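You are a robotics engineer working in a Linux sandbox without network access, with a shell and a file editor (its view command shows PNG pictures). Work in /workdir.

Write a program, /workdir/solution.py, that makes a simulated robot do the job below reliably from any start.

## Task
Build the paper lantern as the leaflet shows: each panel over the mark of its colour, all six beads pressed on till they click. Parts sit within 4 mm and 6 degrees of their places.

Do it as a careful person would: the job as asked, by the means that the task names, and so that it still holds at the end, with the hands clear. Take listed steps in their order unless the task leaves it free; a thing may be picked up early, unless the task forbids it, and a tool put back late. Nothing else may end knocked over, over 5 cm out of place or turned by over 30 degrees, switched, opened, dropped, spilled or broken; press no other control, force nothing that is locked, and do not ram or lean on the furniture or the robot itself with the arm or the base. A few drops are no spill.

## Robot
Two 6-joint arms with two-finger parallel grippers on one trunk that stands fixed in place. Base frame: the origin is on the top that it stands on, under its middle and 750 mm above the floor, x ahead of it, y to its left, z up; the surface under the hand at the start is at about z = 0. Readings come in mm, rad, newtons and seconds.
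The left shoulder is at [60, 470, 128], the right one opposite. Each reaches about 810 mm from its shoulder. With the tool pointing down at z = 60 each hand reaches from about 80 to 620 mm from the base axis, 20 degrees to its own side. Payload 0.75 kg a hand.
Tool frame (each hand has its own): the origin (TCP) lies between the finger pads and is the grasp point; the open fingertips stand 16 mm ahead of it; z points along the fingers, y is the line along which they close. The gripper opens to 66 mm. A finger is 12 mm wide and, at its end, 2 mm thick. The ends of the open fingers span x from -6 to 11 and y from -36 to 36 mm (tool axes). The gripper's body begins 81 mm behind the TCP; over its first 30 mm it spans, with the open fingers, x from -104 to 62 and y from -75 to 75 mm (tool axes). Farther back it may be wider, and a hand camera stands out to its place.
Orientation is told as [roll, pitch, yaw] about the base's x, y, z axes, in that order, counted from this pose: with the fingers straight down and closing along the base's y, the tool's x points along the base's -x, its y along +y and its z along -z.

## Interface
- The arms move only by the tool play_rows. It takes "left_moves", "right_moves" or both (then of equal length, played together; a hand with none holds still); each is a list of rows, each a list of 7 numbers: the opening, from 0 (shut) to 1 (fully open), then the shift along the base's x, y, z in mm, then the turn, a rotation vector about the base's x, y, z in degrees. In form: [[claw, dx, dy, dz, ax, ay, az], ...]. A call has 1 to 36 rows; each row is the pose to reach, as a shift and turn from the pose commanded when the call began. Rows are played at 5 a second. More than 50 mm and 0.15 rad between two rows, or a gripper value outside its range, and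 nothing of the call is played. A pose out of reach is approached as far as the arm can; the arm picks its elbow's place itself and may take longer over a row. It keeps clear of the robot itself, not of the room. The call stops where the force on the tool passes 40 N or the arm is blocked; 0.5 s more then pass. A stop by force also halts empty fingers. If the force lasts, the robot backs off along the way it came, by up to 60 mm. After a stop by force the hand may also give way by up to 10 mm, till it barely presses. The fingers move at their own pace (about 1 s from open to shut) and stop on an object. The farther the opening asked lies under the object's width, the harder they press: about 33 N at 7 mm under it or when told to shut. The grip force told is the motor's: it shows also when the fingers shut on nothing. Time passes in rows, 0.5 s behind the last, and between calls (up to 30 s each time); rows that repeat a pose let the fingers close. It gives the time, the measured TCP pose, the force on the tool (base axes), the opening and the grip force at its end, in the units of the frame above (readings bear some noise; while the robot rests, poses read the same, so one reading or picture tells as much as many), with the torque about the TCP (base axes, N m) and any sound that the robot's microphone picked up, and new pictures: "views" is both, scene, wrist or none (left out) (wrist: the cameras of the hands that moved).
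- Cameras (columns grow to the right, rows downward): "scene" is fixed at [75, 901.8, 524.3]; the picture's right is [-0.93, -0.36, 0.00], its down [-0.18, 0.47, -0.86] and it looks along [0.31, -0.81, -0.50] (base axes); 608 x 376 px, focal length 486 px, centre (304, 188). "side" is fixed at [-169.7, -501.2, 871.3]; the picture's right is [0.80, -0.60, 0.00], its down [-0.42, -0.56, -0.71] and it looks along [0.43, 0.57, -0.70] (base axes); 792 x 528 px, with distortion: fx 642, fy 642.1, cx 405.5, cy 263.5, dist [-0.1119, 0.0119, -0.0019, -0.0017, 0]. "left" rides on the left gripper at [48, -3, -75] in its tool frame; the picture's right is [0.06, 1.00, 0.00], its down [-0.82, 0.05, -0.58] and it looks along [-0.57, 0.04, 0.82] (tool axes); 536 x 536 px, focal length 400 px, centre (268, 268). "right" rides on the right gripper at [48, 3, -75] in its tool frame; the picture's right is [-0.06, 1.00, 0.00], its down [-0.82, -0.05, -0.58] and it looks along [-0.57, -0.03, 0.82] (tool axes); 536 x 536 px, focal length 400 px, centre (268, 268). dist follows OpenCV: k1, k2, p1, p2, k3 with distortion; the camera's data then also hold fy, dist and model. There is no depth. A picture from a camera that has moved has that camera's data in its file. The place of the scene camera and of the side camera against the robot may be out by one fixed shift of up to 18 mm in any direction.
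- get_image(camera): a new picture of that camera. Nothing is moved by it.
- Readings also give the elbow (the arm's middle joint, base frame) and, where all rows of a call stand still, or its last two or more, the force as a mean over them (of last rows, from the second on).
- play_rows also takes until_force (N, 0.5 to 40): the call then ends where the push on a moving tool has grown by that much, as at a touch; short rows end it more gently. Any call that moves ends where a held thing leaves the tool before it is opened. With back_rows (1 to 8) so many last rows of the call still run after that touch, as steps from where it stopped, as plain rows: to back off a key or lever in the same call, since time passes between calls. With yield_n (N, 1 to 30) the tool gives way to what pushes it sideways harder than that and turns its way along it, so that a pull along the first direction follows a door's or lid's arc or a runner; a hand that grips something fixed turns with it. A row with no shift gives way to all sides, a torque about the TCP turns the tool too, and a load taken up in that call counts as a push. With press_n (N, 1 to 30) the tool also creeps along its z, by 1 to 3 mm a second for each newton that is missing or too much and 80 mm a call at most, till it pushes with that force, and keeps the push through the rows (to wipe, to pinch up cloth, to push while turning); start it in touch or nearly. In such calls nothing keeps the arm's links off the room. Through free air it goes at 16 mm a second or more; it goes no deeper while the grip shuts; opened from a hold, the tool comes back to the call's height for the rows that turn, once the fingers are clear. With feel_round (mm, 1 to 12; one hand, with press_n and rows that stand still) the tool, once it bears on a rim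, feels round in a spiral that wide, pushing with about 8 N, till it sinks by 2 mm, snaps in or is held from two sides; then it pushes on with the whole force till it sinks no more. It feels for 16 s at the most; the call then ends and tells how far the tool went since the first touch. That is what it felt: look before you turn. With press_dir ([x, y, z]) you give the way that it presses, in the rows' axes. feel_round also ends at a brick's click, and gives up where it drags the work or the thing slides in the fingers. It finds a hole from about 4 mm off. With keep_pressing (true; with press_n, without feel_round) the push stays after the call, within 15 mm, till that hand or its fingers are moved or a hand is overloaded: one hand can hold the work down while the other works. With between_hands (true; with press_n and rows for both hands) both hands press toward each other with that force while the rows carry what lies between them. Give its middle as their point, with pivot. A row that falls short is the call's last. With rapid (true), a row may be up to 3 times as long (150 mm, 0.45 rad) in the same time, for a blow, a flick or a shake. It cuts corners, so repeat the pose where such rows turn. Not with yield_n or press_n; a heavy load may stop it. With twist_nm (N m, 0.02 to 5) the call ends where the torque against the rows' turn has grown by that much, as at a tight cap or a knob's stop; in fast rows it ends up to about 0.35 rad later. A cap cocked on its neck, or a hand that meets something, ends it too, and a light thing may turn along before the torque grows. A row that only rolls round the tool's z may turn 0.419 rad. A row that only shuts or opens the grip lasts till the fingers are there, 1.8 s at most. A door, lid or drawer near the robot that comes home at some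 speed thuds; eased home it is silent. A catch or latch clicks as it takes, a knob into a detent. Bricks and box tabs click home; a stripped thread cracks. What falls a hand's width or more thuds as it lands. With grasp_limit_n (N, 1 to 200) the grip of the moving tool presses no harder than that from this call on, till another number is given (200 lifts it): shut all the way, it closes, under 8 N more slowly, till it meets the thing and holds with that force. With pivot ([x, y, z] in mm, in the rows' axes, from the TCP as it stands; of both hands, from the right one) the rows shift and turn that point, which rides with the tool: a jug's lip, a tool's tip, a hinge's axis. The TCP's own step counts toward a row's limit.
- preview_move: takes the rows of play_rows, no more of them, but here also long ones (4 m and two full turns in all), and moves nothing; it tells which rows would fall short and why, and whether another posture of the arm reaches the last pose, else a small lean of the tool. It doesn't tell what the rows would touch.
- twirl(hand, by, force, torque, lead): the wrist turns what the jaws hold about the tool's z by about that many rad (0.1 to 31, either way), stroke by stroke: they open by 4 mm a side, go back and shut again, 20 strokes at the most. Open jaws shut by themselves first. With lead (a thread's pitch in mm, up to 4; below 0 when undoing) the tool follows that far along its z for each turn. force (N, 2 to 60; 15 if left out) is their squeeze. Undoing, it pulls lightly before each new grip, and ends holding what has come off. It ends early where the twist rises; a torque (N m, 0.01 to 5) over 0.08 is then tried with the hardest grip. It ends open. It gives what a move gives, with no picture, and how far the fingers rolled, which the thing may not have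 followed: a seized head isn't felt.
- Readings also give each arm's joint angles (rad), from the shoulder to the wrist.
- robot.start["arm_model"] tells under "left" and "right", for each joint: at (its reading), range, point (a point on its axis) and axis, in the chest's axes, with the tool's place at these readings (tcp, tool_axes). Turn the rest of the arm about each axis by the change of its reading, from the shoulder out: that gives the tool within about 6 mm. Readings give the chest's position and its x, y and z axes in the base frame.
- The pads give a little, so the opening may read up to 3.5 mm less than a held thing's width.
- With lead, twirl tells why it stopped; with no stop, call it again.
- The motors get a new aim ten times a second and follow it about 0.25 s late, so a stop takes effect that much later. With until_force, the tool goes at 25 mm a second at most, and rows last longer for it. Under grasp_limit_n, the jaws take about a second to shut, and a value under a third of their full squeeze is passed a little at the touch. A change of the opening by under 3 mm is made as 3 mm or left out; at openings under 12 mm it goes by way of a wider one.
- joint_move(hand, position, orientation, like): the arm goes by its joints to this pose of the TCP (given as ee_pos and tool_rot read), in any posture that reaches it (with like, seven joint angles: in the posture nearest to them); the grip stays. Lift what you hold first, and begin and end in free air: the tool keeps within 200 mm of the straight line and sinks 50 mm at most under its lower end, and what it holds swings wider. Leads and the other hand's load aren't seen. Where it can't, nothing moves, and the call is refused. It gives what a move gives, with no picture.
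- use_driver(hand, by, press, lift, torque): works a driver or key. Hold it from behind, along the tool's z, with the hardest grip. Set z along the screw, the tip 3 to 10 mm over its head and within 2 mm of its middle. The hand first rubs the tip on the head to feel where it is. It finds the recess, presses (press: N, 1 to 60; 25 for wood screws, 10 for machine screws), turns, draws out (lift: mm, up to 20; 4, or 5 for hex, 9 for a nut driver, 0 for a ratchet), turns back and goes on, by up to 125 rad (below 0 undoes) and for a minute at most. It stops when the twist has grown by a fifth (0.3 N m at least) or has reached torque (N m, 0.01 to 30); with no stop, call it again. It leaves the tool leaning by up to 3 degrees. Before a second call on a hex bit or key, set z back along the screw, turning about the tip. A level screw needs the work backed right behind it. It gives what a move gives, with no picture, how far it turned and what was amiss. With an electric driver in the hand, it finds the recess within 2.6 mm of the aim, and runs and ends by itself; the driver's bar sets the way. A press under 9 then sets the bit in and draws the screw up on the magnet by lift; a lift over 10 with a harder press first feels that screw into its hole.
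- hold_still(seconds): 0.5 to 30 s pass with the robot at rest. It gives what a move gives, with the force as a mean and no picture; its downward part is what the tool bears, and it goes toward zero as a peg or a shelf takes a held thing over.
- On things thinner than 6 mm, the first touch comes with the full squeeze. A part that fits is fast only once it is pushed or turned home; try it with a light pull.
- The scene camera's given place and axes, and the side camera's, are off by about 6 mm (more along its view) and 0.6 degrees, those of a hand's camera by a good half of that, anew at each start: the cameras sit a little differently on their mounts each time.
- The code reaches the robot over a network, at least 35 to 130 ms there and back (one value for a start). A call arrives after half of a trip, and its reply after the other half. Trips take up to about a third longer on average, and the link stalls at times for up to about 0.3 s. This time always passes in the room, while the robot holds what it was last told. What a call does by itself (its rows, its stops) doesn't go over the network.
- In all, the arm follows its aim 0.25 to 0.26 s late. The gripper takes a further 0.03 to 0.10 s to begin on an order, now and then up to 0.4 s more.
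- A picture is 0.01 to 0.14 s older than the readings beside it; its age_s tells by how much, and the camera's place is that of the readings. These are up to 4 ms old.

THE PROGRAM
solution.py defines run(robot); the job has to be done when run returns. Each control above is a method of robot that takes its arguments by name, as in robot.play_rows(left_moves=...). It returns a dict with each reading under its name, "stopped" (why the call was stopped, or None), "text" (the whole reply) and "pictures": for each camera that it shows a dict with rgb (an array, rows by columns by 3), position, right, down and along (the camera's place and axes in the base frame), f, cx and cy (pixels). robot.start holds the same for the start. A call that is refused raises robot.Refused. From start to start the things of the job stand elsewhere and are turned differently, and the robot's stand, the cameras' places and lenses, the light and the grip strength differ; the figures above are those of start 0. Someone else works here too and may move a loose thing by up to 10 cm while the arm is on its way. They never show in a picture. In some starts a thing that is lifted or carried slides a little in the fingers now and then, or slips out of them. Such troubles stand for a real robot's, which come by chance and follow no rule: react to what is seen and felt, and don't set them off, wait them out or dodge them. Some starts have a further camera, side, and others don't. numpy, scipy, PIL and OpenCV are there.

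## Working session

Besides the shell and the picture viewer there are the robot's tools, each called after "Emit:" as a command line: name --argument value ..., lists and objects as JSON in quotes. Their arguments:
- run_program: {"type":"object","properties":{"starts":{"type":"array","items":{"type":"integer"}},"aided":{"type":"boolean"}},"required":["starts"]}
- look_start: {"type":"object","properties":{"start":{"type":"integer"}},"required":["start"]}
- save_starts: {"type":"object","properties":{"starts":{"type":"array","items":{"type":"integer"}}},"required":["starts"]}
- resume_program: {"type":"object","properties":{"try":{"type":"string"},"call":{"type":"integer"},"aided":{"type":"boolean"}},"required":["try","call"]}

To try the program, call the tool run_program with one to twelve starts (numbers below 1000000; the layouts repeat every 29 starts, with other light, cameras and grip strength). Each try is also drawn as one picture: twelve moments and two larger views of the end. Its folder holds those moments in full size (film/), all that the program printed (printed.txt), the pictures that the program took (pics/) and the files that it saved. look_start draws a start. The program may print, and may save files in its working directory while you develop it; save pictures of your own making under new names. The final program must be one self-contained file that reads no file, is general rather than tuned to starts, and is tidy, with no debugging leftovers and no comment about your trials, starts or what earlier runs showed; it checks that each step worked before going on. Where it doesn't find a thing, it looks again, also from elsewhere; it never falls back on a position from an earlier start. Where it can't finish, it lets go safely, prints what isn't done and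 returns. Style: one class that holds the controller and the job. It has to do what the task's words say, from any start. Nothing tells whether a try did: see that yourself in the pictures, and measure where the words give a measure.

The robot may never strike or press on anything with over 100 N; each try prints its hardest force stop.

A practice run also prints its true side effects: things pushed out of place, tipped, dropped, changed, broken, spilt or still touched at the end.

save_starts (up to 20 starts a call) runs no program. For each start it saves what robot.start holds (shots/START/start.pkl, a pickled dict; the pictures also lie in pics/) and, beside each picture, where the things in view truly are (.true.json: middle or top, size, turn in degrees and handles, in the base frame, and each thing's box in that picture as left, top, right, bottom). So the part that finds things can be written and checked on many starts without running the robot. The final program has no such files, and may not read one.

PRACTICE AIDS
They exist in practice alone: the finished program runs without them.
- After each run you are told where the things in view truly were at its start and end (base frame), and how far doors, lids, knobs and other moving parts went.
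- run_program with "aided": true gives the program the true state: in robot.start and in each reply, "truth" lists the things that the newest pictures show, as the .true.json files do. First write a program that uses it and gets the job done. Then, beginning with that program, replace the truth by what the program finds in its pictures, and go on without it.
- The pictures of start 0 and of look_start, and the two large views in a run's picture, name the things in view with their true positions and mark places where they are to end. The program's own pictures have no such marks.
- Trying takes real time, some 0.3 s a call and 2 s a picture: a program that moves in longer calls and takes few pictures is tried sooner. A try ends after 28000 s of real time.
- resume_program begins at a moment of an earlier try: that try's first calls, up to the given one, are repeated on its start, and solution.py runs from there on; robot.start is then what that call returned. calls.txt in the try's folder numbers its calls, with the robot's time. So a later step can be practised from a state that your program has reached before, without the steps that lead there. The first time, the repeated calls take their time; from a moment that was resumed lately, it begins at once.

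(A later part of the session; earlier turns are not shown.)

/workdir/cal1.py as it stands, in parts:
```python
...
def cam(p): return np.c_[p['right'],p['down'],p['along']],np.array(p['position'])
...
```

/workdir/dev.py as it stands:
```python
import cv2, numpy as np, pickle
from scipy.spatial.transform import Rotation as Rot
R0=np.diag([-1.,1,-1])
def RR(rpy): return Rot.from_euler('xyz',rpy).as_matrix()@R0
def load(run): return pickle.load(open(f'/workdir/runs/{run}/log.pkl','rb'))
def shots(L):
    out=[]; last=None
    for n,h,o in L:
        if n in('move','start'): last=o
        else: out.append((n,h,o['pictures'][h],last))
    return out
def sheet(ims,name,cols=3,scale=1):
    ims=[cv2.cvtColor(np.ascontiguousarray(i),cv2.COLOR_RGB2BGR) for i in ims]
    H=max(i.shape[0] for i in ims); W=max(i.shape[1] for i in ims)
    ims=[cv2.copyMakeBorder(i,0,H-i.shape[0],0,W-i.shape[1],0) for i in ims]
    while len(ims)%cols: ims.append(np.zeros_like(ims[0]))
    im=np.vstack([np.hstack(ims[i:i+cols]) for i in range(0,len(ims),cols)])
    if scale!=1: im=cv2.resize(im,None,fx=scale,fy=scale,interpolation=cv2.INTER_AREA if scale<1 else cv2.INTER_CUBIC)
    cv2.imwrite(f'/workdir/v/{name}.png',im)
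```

```bash
cd /workdir; cat > cal3.py <<'E'
from cal1 import *
np.set_printoptions(suppress=True,linewidth=170,precision=2)
g,V=pickle.load(open('/tmp/V.pkl','rb'))
def T(R,t): M=np.eye(4);M[:3,:3]=R;M[:3,3]=t;return M
def X(x): return T(Rot.from_rotvec(x[:3]).as_matrix(),x[3:6])
I=[0,1,3,4,5,6]
def fk(am,q,full=False):
    M=np.eye(4); J=[]
    for i,j in enumerate(I):
        a=np.array(am['axis'][j]);a/=np.linalg.norm(a);p=np.array(am['point'][j])+[0,0,128]
        J.append((M[:3,:3]@a,M[:3,:3]@p+M[:3,3]))
        R=Rot.from_rotvec(a*(q[i]-am['at'][j])).as_matrix(); M=M@T(R,p-R@p)
    M=M@T(Rot.from_matrix(np.array(am['tool_axes']).T).as_matrix(),np.array(am['tcp'])+[0,0,128])
    return (M,J) if full else M
def grav(am,q):
    M,J=fk(am,q,True); pts=[((J[1][1]+J[2][1])/2,.8,1),((J[2][1]+J[4][1])/2,.7,2),(M[:3,3]-130*M[:3,2],.9,5)]
    return np.array([sum(np.cross(p-J[i][1],[0,0,-9.81*m])@J[i][0] for p,m,k in pts if k>=i) for i in range(6)])/1000
if __name__=='__main__':
  for run in ('005_start0','005_start29','005_start12'):
    L=load(run); am=L[0][2]['arm_model']['left']; W=[v for v in V if v['run']==run and v['h']=='left']
    qs=[np.array(v['o']['left_joint angles'])[I] for v in W]
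    e=[np.linalg.inv(fk(am,q))@T(RR(v['o']['left_tool_rot']),v['o']['left_ee_pos']) for q,v in zip(qs,W)]
    print(run,'fk err',np.abs([m[:3,3] for m in e]).max(0))
    mnt=[np.linalg.inv(T(RR(v['o']['left_tool_rot']),v['o']['left_ee_pos']))@T(*cam(v['p'])) for v in W]
    print('mount',np.mean(mnt,0)[:3].round(4).tolist(),np.std(mnt,0)[:3,3])
    G=[grav(am,q) for q in qs]
    for name,mask in (('mount',[0,0,0,0,0]),('offs',[1,0,0,0,1]),('offs+flex',[1,1,0,0,1]),('offs+base',[1,0,1,0,1]),('offs+sign',[1,0,0,1,1]),('all',[1,1,1,1,1])):
        def fun(x,pr=True):
            r=[]
            for v,q,gq in zip(W,qs,G):
                dq=x[:6]*mask[0]+x[12:18]*gq*mask[1]+x[24:30]*np.tanh(gq/.05)*mask[3]
                P=X(x[18:24]*mask[2])@fk(am,q+dq)@np.linalg.inv(fk(am,q))@T(*cam(v['p']))@X(x[6:12])
                c=np.array([*v['tb']['centre'][:2],32]); tt=c+(v['tt']-c)*(1+x[30]*mask[4])
                D=np.linalg.inv(P)@T(v['Rt'],tt); r.append(np.r_[Rot.from_matrix(D[:3,:3]).as_rotvec()*200,(D@[0,0,100,1])[:3]-[0,0,100]])
            if not pr: return np.array(r)
            return np.r_[np.ravel(r),x/np.r_[[.2]*6,[.03]*3,[20]*3,[.05]*6,[.1]*3,[20]*3,[.05]*6,.1]]
        x=least_squares(fun,np.zeros(31)).x; r=fun(x,False).std(0)
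        print(f'{name:10s} rms deg',np.degrees(r[:3]/200),'mm',r[3:],'dq',np.degrees(x[:6]),'mnt',np.degrees(x[6:9]),x[9:12],'s',x[30].round(4))
        if mask[1]: print('      flex',np.degrees(x[12:18]))
        if mask[2]: print('      base',np.degrees(x[18:21]),x[21:24])
        if mask[3]: print('      sign',np.degrees(x[24:30]))
E
time python3 cal3.py
```

```text
005_start0 fk err [0.45 0.46 0.58]
mount [[0.0589, -0.8163, -0.5746, 48.0012], [0.9983, 0.0484, 0.0335, -2.5331], [0.0004, -0.5756, 0.8177, -73.9075]] [0.49 0.36 0.18]
mount      rms deg [1.63 1.14 0.72] mm [3.7  3.7  2.75] dq [0. 0. 0. 0. 0. 0.] mnt [-0.44 -0.64 -1.72] [-5.09 -2.01  0.51] s 0.0
offs       rms deg [0.11 0.17 0.11] mm [0.77 0.5  0.66] dq [ 0.06 -0.89  1.07  1.82 -1.93  1.25] mnt [ 0.06 -0.28 -0.05] [-2.27 -0.08 -4.31] s 0.0148
offs+flex  rms deg [0.1  0.18 0.11] mm [0.79 0.36 0.3 ] dq [ 0.06 -1.18  2.49  1.83 -1.85  1.24] mnt [ 0.12 -0.28 -0.06] [-2.29 -0.17 -4.48] s 0.0162
      flex [-0.    0.07 -0.41  0.33  0.51  0.  ]
offs+base  rms deg [0.05 0.05 0.04] mm [0.21 0.22 0.18] dq [-0.26  0.04  0.31  1.78 -1.81  0.17] mnt [ 0.08 -0.06 -0.05] [-1.39 -0.3  -4.39] s 0.0191
      base [-0.21 -0.15  0.68] [-1.06 -1.24  2.33]
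offs+sign  rms deg [0.11 0.17 0.11] mm [0.76 0.48 0.67] dq [ 0.07 -0.83  1.03  1.83 -1.97  1.24] mnt [ 0.05 -0.28 -0.06] [-2.27 -0.02 -4.42] s 0.0148
      sign [ 0.   -0.05  0.06  0.01 -0.04  0.  ]
all        rms deg [0.05 0.05 0.04] mm [0.2  0.22 0.18] dq [-0.22  0.08  0.6   1.79 -1.8   0.18] mnt [ 0.04 -0.06 -0.05] [-1.4  -0.08 -4.79] s 0.0188
      flex [-0.   -0.02 -0.11 -0.19 -0.27 -0.  ]
      base [-0.11 -0.1   0.71] [-1.07 -0.77  1.  ]
      sign [-0.    0.01  0.04  0.    0.02 -0.  ]
005_start29 fk err [0.52 0.6  0.29]
mount [[0.059, -0.8164, -0.5745, 47.6884], [0.9983, 0.048, 0.0344, -2.892], [-0.0005, -0.5755, 0.8178, -74.2669]] [0.29 0.4  0.19]
mount      rms deg [1.7  1.18 0.73] mm [3.85 3.76 2.64] dq [0. 0. 0. 0. 0. 0.] mnt [-0.5  -0.81 -1.45] [-4.11 -2.76  7.27] s 0.0
offs       rms deg [0.09 0.15 0.11] mm [0.78 0.67 0.83] dq [ 0.02 -1.07  1.29  1.9  -1.99  0.74] mnt [ 0.   -0.14 -0.13] [-1.8  -0.41  2.61] s 0.0148
offs+flex  rms deg [0.09 0.18 0.11] mm [0.83 0.44 0.34] dq [ 0.02 -1.52  2.8   1.9  -1.85  0.75] mnt [ 0.09 -0.14 -0.14] [-1.82 -0.6   2.51] s 0.0167
      flex [ 0.    0.1  -0.45  0.44  0.78 -0.  ]
offs+base  rms deg [0.05 0.04 0.04] mm [0.18 0.24 0.12] dq [-0.17 -0.    0.32  1.79 -1.87 -0.14] mnt [ 0.02 -0.   -0.01] [-0.85 -0.7   2.61] s 0.0196
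      base [-0.21 -0.07  0.77] [-1.14 -0.47  2.58]
offs+sign  rms deg [0.09 0.15 0.11] mm [0.77 0.64 0.85] dq [ 0.02 -1.    1.25  1.9  -2.05  0.74] mnt [-0.02 -0.14 -0.13] [-1.8  -0.29  2.47] s 0.0147
      sign [-0.   -0.06  0.08 -0.01 -0.05 -0.02]
all        rms deg [0.05 0.04 0.03] mm [0.17 0.23 0.13] dq [-0.13  0.02  0.38  1.8  -1.86 -0.14] mnt [-0.02 -0.01 -0.01] [-0.86 -0.55  2.38] s 0.0195
      flex [-0.   -0.02 -0.04 -0.08 -0.03 -0.  ]
      base [-0.13 -0.01  0.8 ] [-1.15 -0.05  1.55]
      sign [-0.    0.    0.02 -0.02 -0.02 -0.01]
005_start12 fk err [0.43 0.42 1.  ]
mount [[0.0597, -0.8167, -0.5739, 47.7119], [0.9982, 0.0488, 0.0344, -3.177], [-0.0001, -0.5749, 0.8182, -74.1525]] [0.43 0.39 0.31]
mount      rms deg [2.36 1.63 1.  ] mm [3.66 3.72 3.13] dq [0. 0. 0. 0. 0. 0.] mnt [0.54 1.56 0.86] [1.59 0.5  3.87] s 0.0
offs       rms deg [0.09 0.07 0.07] mm [0.46 0.72 1.05] dq [ 0.4   1.29 -1.14 -2.7   2.12  0.44] mnt [-0.29 -0.02  0.07] [ 0.45 -0.81 -3.84] s 0.0239
offs+flex  rms deg [0.08 0.09 0.08] mm [0.51 0.47 0.41] dq [ 0.39  2.04 -2.34 -2.7   1.78  0.42] mnt [-0.5  -0.02  0.06] [ 0.39 -0.12 -4.16] s 0.0205
      flex [ 0.   -0.14  0.41 -1.21 -1.53  0.  ]
offs+base  rms deg [0.07 0.05 0.03] mm [0.19 0.29 0.11] dq [-0.33  0.51  0.17 -2.24  1.89  0.3 ] mnt [-0.29 -0.    0.01] [ 0.57 -1.07 -2.34] s 0.0202
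      base [ 0.12 -0.55 -0.68] [ 0.81 -2.4  -0.81]
offs+sign  rms deg [0.09 0.07 0.07] mm [0.43 0.74 1.03] dq [ 0.4   1.22 -1.02 -2.72  2.07  0.44] mnt [-0.35 -0.03  0.06] [ 0.44 -0.6  -3.96] s 0.0237
      sign [ 0.    0.08 -0.06 -0.07 -0.05 -0.03]
all        rms deg [0.07 0.06 0.03] mm [0.19 0.28 0.11] dq [-0.27  0.46  0.1  -2.26  1.88  0.3 ] mnt [-0.34 -0.01  0.01] [ 0.57 -0.85 -2.7 ] s 0.02
      flex [-0.   -0.01  0.   -0.17 -0.23  0.  ]
      base [ 0.23 -0.44 -0.63] [ 0.77 -2.   -1.97]
      sign [-0.    0.03  0.01 -0.02 -0.    0.02]
real	1m2.032s
user	0m55.253s
sys	0m0.230s
```

```bash
cd /workdir
cat > solution.py <<'E'
import numpy as np, cv2, pickle, sys
sys.path.insert(0,'/workdir')
from scipy.spatial.transform import Rotation as Rot
R0=np.diag([-1.,1,-1])
def RR(rpy): return Rot.from_euler('xyz',rpy).as_matrix()@R0
def T(R,t): M=np.eye(4);M[:3,:3]=R;M[:3,3]=t;return M
I=[0,1,3,4,5,6]
def fk(am,q):
    M=np.eye(4)
    for i,j in enumerate(I):
        a=np.array(am['axis'][j]);a/=np.linalg.norm(a);p=np.array(am['point'][j])+[0,0,128]
        R=Rot.from_rotvec(a*(q[i]-am['at'][j])).as_matrix(); M=M@T(R,p-R@p)
    return M@T(Rot.from_matrix(np.array(am['tool_axes']).T).as_matrix(),np.array(am['tcp'])+[0,0,128])
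def run(robot):
    log=[]; am=robot.start['arm_model']['left']; q=[np.array(am['at'])[I]]
    def go(qs,tag,**kw):
        A=fk(am,q[0]); rows=[]
        for qq in qs:
            B=fk(am,qq); rows.append([1.,*map(float,B[:3,3]-A[:3,3]),*map(float,np.degrees(Rot.from_matrix(B[:3,:3]@A[:3,:3].T).as_rotvec()))])
        o=robot.play_rows(left_moves=rows,**kw); q[0]=qs[-1]; log.append((tag,q[0],o))
    for tgt in ([1.0,-0.05,1.75,0,1.45,0.3],[1.0,0.45,0.8,0,1.9,0.3]):
        tgt=np.array(tgt); go(list(np.linspace(q[0],tgt,12)[1:]),'far')
        for k in range(3): log.append(('hold',q[0],robot.hold_still(seconds=.5)))
        log.append(('hold',q[0],robot.hold_still(seconds=3)))
        for k in [1,2,3,4,5,6,7,8,7,6,5,4,3,2,1,0,-1,-2,-3,-4,-3,-2,-1,0,1,2,3,4]:
            go([tgt+k*.004],'step')
        go([tgt+a for a in (-.03,.024,-.019,.015,-.011,.008,-.005,.003,0)],'dither')
        log.append(('hold',q[0],robot.hold_still(seconds=1)))
    pickle.dump((robot.start['arm_model'],log),open('log.pkl','wb'))
E
```

```text
(no output)
```

Emit:
run_program --starts '[0,12]'

```text
start 0: the program crashed; ended at 31 s after 34 calls; force stops 0; side effects: none; picture: runs/006_start0/film.png
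truly, at the start (base frame, mm): lantern base middle [234.0, 203.0, 20.0], turned -173.0 degrees; bamboo post middle [470.0, 505.0, 90.0], turned -90.0 degrees; bamboo post middle [470.0, 430.0, 90.0], turned -90.0 degrees; bamboo post middle [470.0, 355.0, 90.0], turned -90.0 degrees; bamboo post middle [410.0, 505.0, 90.0], turned -90.0 degrees; bamboo post middle [410.0, 430.0, 90.0], turned -90.0 degrees; bamboo post middle [410.0, 355.0, 90.0], turned -90.0 degrees; battery candle middle [300.0, 439.0, 42.0], turned -79.0 degrees; lantern roof middle [239.0, -147.0, 30.0], turned 104.0 degrees; red lantern panel middle [468.0, -69.0, 84.0], turned -90.0 degrees; yellow lantern panel middle [422.0, -69.0, 84.0], turned -90.0 degrees; green lantern panel middle [376.0, -69.0, 84.0], turned -90.0 degrees; red lantern panel middle [422.0, -159.0, 84.0], turned -90.0 degrees; yellow lantern panel middle [376.0, -159.0, 84.0], turned -90.0 degrees; green lantern panel middle [468.0, -159.0, 84.0], turned -90.0 degrees; gold bead middle [358.0, 330.0, 18.0], turned 153.0 degrees
truly, at the end (base frame, mm): lantern base middle [234.0, 203.0, 20.0], turned -173.0 degrees; bamboo post middle [470.0, 505.0, 90.0], turned -90.0 degrees; bamboo post middle [470.0, 430.0, 90.0], turned -90.0 degrees; bamboo post middle [470.0, 355.0, 90.0], turned -90.0 degrees; bamboo post middle [410.0, 505.0, 90.0], turned -90.0 degrees; bamboo post middle [410.0, 430.0, 90.0], turned -90.0 degrees; bamboo post middle [410.0, 355.0, 90.0], turned -90.0 degrees; battery candle middle [300.0, 439.0, 42.0], turned -79.0 degrees; lantern roof middle [239.0, -147.0, 30.0], turned 104.0 degrees; red lantern panel middle [468.0, -69.0, 84.0], turned -90.0 degrees; yellow lantern panel middle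 [422.0, -69.0, 84.0], turned -90.0 degrees; green lantern panel middle [376.0, -69.0, 84.0], turned -90.0 degrees; red lantern panel middle [422.0, -159.0, 84.0], turned -90.0 degrees; yellow lantern panel middle [376.0, -159.0, 84.0], turned -90.0 degrees; green lantern panel middle [468.0, -159.0, 84.0], turned -90.0 degrees; gold bead middle [358.0, 330.0, 18.0], turned 153.0 degrees
Traceback (most recent call last):
  File "solution.py", line 27, in run
    go([tgt+a for a in (-.03,.024,-.019,.015,-.011,.008,-.005,.003,0)],'dither')
    ~~^^^^^^^^^^^^^^^^^^^^^^^^^^^^^^^^^^^^^^^^^^^^^^^^^^^^^^^^^^^^^^^^^^^^^^^^^^
  File "solution.py", line 20, in go
    o=robot.play_rows(left_moves=rows,**kw); q[0]=qs[-1]; log.append((tag,q[0],o))
Refused: row 2 steps farther than a row can; nothing moved

start 12: the program crashed; ended at 34 s after 34 calls; force stops 0; side effects: none; picture: runs/006_start12/film.png
truly, at the start (base frame, mm): lantern base middle [295.0, 192.0, 20.0], turned -88.0 degrees; bamboo post middle [470.0, 505.0, 90.0], turned -90.0 degrees; bamboo post middle [470.0, 430.0, 90.0], turned -90.0 degrees; bamboo post middle [470.0, 355.0, 90.0], turned -90.0 degrees; bamboo post middle [410.0, 505.0, 90.0], turned -90.0 degrees; bamboo post middle [410.0, 430.0, 90.0], turned -90.0 degrees; bamboo post middle [410.0, 355.0, 90.0], turned -90.0 degrees; battery candle middle [290.0, 438.0, 42.0], turned -21.0 degrees; lantern roof middle [224.0, -154.0, 30.0], turned 170.0 degrees; red lantern panel middle [481.0, -59.0, 84.0], turned -88.0 degrees; yellow lantern panel middle [435.0, -60.0, 84.0], turned -88.0 degrees; green lantern panel middle [389.0, -62.0, 84.0], turned -88.0 degrees; red lantern panel middle [438.0, -150.0,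 84.0], turned -88.0 degrees; yellow lantern panel middle [392.0, -152.0, 84.0], turned -88.0 degrees; green lantern panel middle [484.0, -149.0, 84.0], turned -88.0 degrees; gold bead middle [177.0, 513.0, 9.0], turned 95.0 degrees
truly, at the end (base frame, mm): lantern base middle [295.0, 192.0, 20.0], turned -88.0 degrees; bamboo post middle [470.0, 505.0, 90.0], turned -90.0 degrees; bamboo post middle [470.0, 430.0, 90.0], turned -90.0 degrees; bamboo post middle [470.0, 355.0, 90.0], turned -90.0 degrees; bamboo post middle [410.0, 505.0, 90.0], turned -90.0 degrees; bamboo post middle [410.0, 430.0, 90.0], turned -90.0 degrees; bamboo post middle [410.0, 355.0, 90.0], turned -90.0 degrees; battery candle middle [290.0, 438.0, 42.0], turned -21.0 degrees; lantern roof middle [224.0, -154.0, 30.0], turned 170.0 degrees; red lantern panel middle [481.0, -59.0, 84.0], turned -88.0 degrees; yellow lantern panel middle [435.0, -60.0, 84.0], turned -88.0 degrees; green lantern panel middle [389.0, -62.0, 84.0], turned -88.0 degrees; red lantern panel middle [438.0, -150.0, 84.0], turned -88.0 degrees; yellow lantern panel middle [392.0, -152.0, 84.0], turned -88.0 degrees; green lantern panel middle [484.0, -149.0, 84.0], turned -88.0 degrees; gold bead middle [177.0, 513.0, 9.0], turned 95.0 degrees
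Traceback (most recent call last):
  File "solution.py", line 27, in run
    go([tgt+a for a in (-.03,.024,-.019,.015,-.011,.008,-.005,.003,0)],'dither')
    ~~^^^^^^^^^^^^^^^^^^^^^^^^^^^^^^^^^^^^^^^^^^^^^^^^^^^^^^^^^^^^^^^^^^^^^^^^^^
  File "solution.py", line 20, in go
    o=robot.play_rows(left_moves=rows,**kw); q[0]=qs[-1]; log.append((tag,q[0],o))
Refused: row 2 steps farther than a row can; nothing moved
```

```bash
cd /workdir; sed -i "s/go(\[tgt+a for a in (-.03,.024,-.019,.015,-.011,.008,-.005,.003,0)\],'dither')/go([tgt+a*np.array([1,1,-1,1,1,1]) for a in (-.015,.015,-.012,.009,-.006,.003,0)],'dither')/" solution.py
```

```text
(no output)
```

Emit:
run_program --starts '[12]' --aided true

```text
start 12: the program ran to its end; ended at 75 s after 70 calls; force stops 0; side effects: none; picture: runs/007_start12/film.png
truly, at the start (base frame, mm): lantern base middle [295.0, 192.0, 20.0], turned -88.0 degrees; bamboo post middle [470.0, 505.0, 90.0], turned -90.0 degrees; bamboo post middle [470.0, 430.0, 90.0], turned -90.0 degrees; bamboo post middle [470.0, 355.0, 90.0], turned -90.0 degrees; bamboo post middle [410.0, 505.0, 90.0], turned -90.0 degrees; bamboo post middle [410.0, 430.0, 90.0], turned -90.0 degrees; bamboo post middle [410.0, 355.0, 90.0], turned -90.0 degrees; battery candle middle [290.0, 438.0, 42.0], turned -21.0 degrees; lantern roof middle [224.0, -154.0, 30.0], turned 170.0 degrees; red lantern panel middle [481.0, -59.0, 84.0], turned -88.0 degrees; yellow lantern panel middle [435.0, -60.0, 84.0], turned -88.0 degrees; green lantern panel middle [389.0, -62.0, 84.0], turned -88.0 degrees; red lantern panel middle [438.0, -150.0, 84.0], turned -88.0 degrees; yellow lantern panel middle [392.0, -152.0, 84.0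], turned -88.0 degrees; green lantern panel middle [484.0, -149.0, 84.0], turned -88.0 degrees; gold bead middle [177.0, 513.0, 9.0], turned 95.0 degrees
truly, at the end (base frame, mm): lantern base middle [295.0, 192.0, 20.0], turned -88.0 degrees; bamboo post middle [470.0, 505.0, 90.0], turned -90.0 degrees; bamboo post middle [470.0, 430.0, 90.0], turned -90.0 degrees; bamboo post middle [470.0, 355.0, 90.0], turned -90.0 degrees; bamboo post middle [410.0, 505.0, 90.0], turned -90.0 degrees; bamboo post middle [410.0, 430.0, 90.0], turned -90.0 degrees; bamboo post middle [410.0, 355.0, 90.0], turned -90.0 degrees; battery candle middle [290.0, 438.0, 42.0], turned -21.0 degrees; lantern roof middle [224.0, -154.0, 30.0], turned 170.0 degrees; red lantern panel middle [481.0, -59.0, 84.0], turned -88.0 degrees; yellow lantern panel middle [435.0, -60.0, 84.0], turned -88.0 degrees; green lantern panel middle [389.0, -62.0, 84.0], turned -88.0 degrees; red lantern panel middle [438.0, -150.0, 84.0], turned -88.0 degrees; yellow lantern panel middle [392.0, -152.0, 84.0], turned -88.0 degrees; green lantern panel middle [484.0, -149.0, 84.0], turned -88.0 degrees; gold bead middle [177.0, 513.0, 9.0], turned 95.0 degrees
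```

```bash
cd /workdir; python3 -c "
from dev import *
np.set_printoptions(suppress=True,linewidth=170,precision=1)
am,L=load('007_start12'); I=[0,1,3,4,5,6]
for i,(tag,q,o) in enumerate(L):
    qm=np.array(o['left_joint angles'])[I]
    if tag=='far': t=q
    print(tag,o['time'],'c',round((q-t)[0]*1000),'q',((qm-t)*1000).round().astype(int),np.array(o['left_ee_pos']),np.array(o['left_ft_force']), (np.array(o['left_torque'])*100).round().astype(int))
" | awk 'NR<=35 || NR%2==0'
```

```text
far 2.9 c 0 q [ -3 -13   6   2  -7  -2] [244.1 184.9 194.7] [ 0.4 -0.9  2.5] [ 8  0 -9]
hold 4.0 c 0 q [ -3 -11   8   2  -8  -2] [244.2 184.7 194.2] [ 1.4 -1.   1.3] [ 5  4 -8]
hold 5.1 c 0 q [ -3 -11   8   2  -8  -2] [244.  184.9 194.1] [ 0.5 -0.2  2.9] [ 2  3 -8]
hold 6.2 c 0 q [ -3 -11   8   2  -8  -2] [243.9 184.9 193.8] [1.  0.1 0.8] [ 4  5 -6]
hold 9.9 c 0 q [ -3 -11   9   2  -8  -2] [243.7 185.1 193.1] [-0.3  0.5  2.7] [ 3  5 -5]
step 10.7 c 4 q [ 0 -2  9  2  2  2] [241.7 186.  190.5] [0.3 1.4 0.6] [-4 -3 -8]
step 11.5 c 8 q [ 2 -2 11  9  4  4] [240.1 185.3 189.5] [0.8 0.5 2.5] [-3 -5 -5]
step 12.4 c 12 q [ 9  5 16  9  7  9] [236.9 185.8 186.1] [ 0.7 -0.2 -0.2] [-9 -1 -8]
step 13.2 c 16 q [16  6 18 10  9 16] [234.6 185.  185.1] [ 0.5 -0.8  1.4] [ -6  -1 -10]
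step 14.1 c 20 q [16 10 22 19 14 18] [232.1 185.4 182.7] [0.8 0.7 2.2] [ -5 -12  -2]
step 14.9 c 24 q [23 13 28 19 21 23] [228.9 186.2 179.5] [-0.1  1.   1. ] [-7 -3 -5]
step 15.7 c 28 q [23 15 35 26 20 25] [226.8 186.8 177.6] [ 1.5 -0.3  2.1] [-3 -1 -2]
step 16.6 c 32 q [31 20 35 26 25 33] [224.1 186.2 175.7] [ 1.5 -0.3  2. ] [-6 -3 -5]
step 17.4 c 28 q [31 20 35 26 28 33] [223.8 186.7 175.6] [-0.1  1.3  0.3] [-8 -4  0]
step 18.3 c 24 q [31 20 35 24 23 33] [224.6 186.1 175.4] [-1.4  0.8 -1.1] [ 2  1 11]
step 19.1 c 20 q [28 20 35 21 20 32] [226.  185.9 175.4] [-1.7  1.3 -2.6] [1 5 8]
step 20.0 c 16 q [23 20 35 17 13 26] [229.  186.3 175.4] [-1.   0.  -2.7] [3 6 6]
step 21.0 c 12 q [18 20 30 16 13 21] [231.7 186.1 177.1] [-0.9 -0.2 -2.5] [ 1  4 12]
step 21.8 c 8 q [16 19 25 12  9 12] [233.7 185.7 178.8] [-0.4 -0.7 -2.7] [-9  0 12]
step 22.7 c 4 q [11 13 22  9  6  9] [236.6 185.2 181.3] [-1.  -1.2 -3.3] [-3  7  6]
step 23.5 c 0 q [11 10 16 -2  0  7] [239.5 185.1 183.6] [-0.9 -0.6 -3.4] [2 4 5]
step 24.4 c -4 q [ 5  5 16 -5 -3  4] [241.5 185.5 186. ] [ 0.  -1.2 -3.2] [1 8 7]
step 25.2 c -8 q [ 0  3  9 -7 -8 -2] [244.7 184.4 188.9] [-0.4 -0.1 -3.2] [0 4 5]
step 26.0 c -12 q [ -5  -2   6  -7 -14  -9] [247.4 184.5 191.2] [-0.9 -0.3 -3.5] [6 7 8]
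step 26.9 c -16 q [ -7  -6   4 -17 -19  -9] [250.  184.9 193.4] [-0.1 -0.8 -2.6] [5 7 9]
step 27.7 c -12 q [ -7  -8   4 -12 -21  -9] [249.3 184.1 193.6] [ 0.9 -2.1 -1.7] [-2 -5  8]
step 28.5 c -8 q [ -7  -8   4  -9 -12  -9] [247.8 184.8 193.8] [-1.5  0.1 -1.6] [-3 -8  1]
step 29.5 c -4 q [-7 -8  4 -7 -8 -7] [247.3 185.3 193.8] [0.  0.6 0.9] [-7  0 -6]
step 30.4 c 0 q [-5 -8  6  0 -5 -7] [245.3 185.3 193. ] [ 1.4 -1.3  2.5] [ 6  6 -7]
step 31.2 c 4 q [ 4 -8  9  0 -3  4] [241.8 184.9 191.6] [ 0.5 -1.   1.9] [ 1 -2 -8]
step 32.0 c 8 q [ 4 -1 11  7  4  4] [239.7 185.  189.2] [ 1.  -0.4  2.1] [-4 -8 -7]
step 32.9 c 12 q [11  5 15  9  9  9] [236.8 185.2 186.5] [0.6 0.2 2. ] [ -3 -11  -8]
step 33.7 c 16 q [12  5 23 16  9 11] [234.1 185.6 184.5] [1.  0.3 2.7] [-1 -1 -7]
dither 35.8 c 0 q [ 4  3 11 -2 -3  7] [241.9 184.6 187.9] [-0.1 -1.1 -1.6] [-2 -6  2]
hold 37.4 c 0 q [ 4  3 11 -2 -3  7] [241.9 184.6 188.1] [-0.1 -0.6 -0.9] [-3 -5 -1]
far 40.2 c 0 q [ 2 -3 20  0 -5  7] [311.3  78.  262.7] [-4.8  8.3 -5.5] [ 1 -2  8]
hold 42.5 c 0 q [ 2  2 12  0 -1  4] [311.8  77.  263.2] [-2.5  3.8 -2.3] [6 5 8]
hold 47.3 c 0 q [ 2  2 10  0 -3  4] [311.9  76.8 263.3] [-1.8  3.3 -2.4] [-2  6  5]
step 49.0 c 8 q [ 4  4 17  9  1  5] [309.1  76.6 260.5] [-1.1  3.  -0.3] [-4 -3  2]
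step 50.9 c 16 q [11 13 33 14  9 12] [303.9  76.1 252.3] [-4.8  7.1 -3.9] [ -3  -1 -10]
step 52.8 c 24 q [19 19 43 21 11 23] [298.8  73.8 246.1] [-3.4  6.5 -3.4] [-7  0 -5]
step 54.5 c 32 q [28 25 41 28 22 30] [293.7  71.9 244. ] [0.  0.5 1.1] [-2 -2 -8]
step 56.3 c 24 q [28 28 43 26 16 30] [294.7  71.1 242.2] [-4.   3.2 -2.1] [-3  6  5]
step 58.0 c 16 q [21 28 33 19 13 21] [300.   72.  244.7] [-1.4  1.9 -2.5] [-1  5  5]
step 59.7 c 8 q [14 28 29 10  4 12] [304.8  72.7 245.9] [-1.5 -0.1 -3.5] [3 9 8]
step 61.4 c 0 q [  5  21  17   5 -10   7] [310.9  72.6 252.2] [ 2.3 -4.3  0.7] [2 5 5]
step 63.0 c -8 q [  0  13   6  -7 -17  -3] [315.7  73.7 259.5] [ 3.2 -3.3  0. ] [-3  2  7]
step 64.8 c -16 q [ -9   7   3 -12 -22 -12] [320.8  76.2 262.6] [-0.6  0.4 -2.7] [-2  0 10]
step 66.5 c -8 q [ -9   6   3 -14 -19 -12] [320.3  77.4 264.3] [ 5.5 -7.8  4.1] [ -1   4 -10]
step 68.2 c 0 q [ -7   6  19   0 -19  -2] [316.1  76.6 259.5] [ 4.9 -6.2  4.2] [ 1  5 -8]
step 69.9 c 8 q [ 4  6 22  5 -5  7] [309.6  75.8 258.4] [ 1.9 -3.4  4.1] [ 7  0 -7]
step 71.7 c 16 q [12  9 36 14  1 12] [304.   75.2 252.6] [-2.6  4.4 -2.3] [-7 -6 -4]
hold 75.3 c 0 q [ 4  9 12 -2 -1  4] [312.   76.1 259.3] [-4.   6.4 -4.4] [-5 -3  5]
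```

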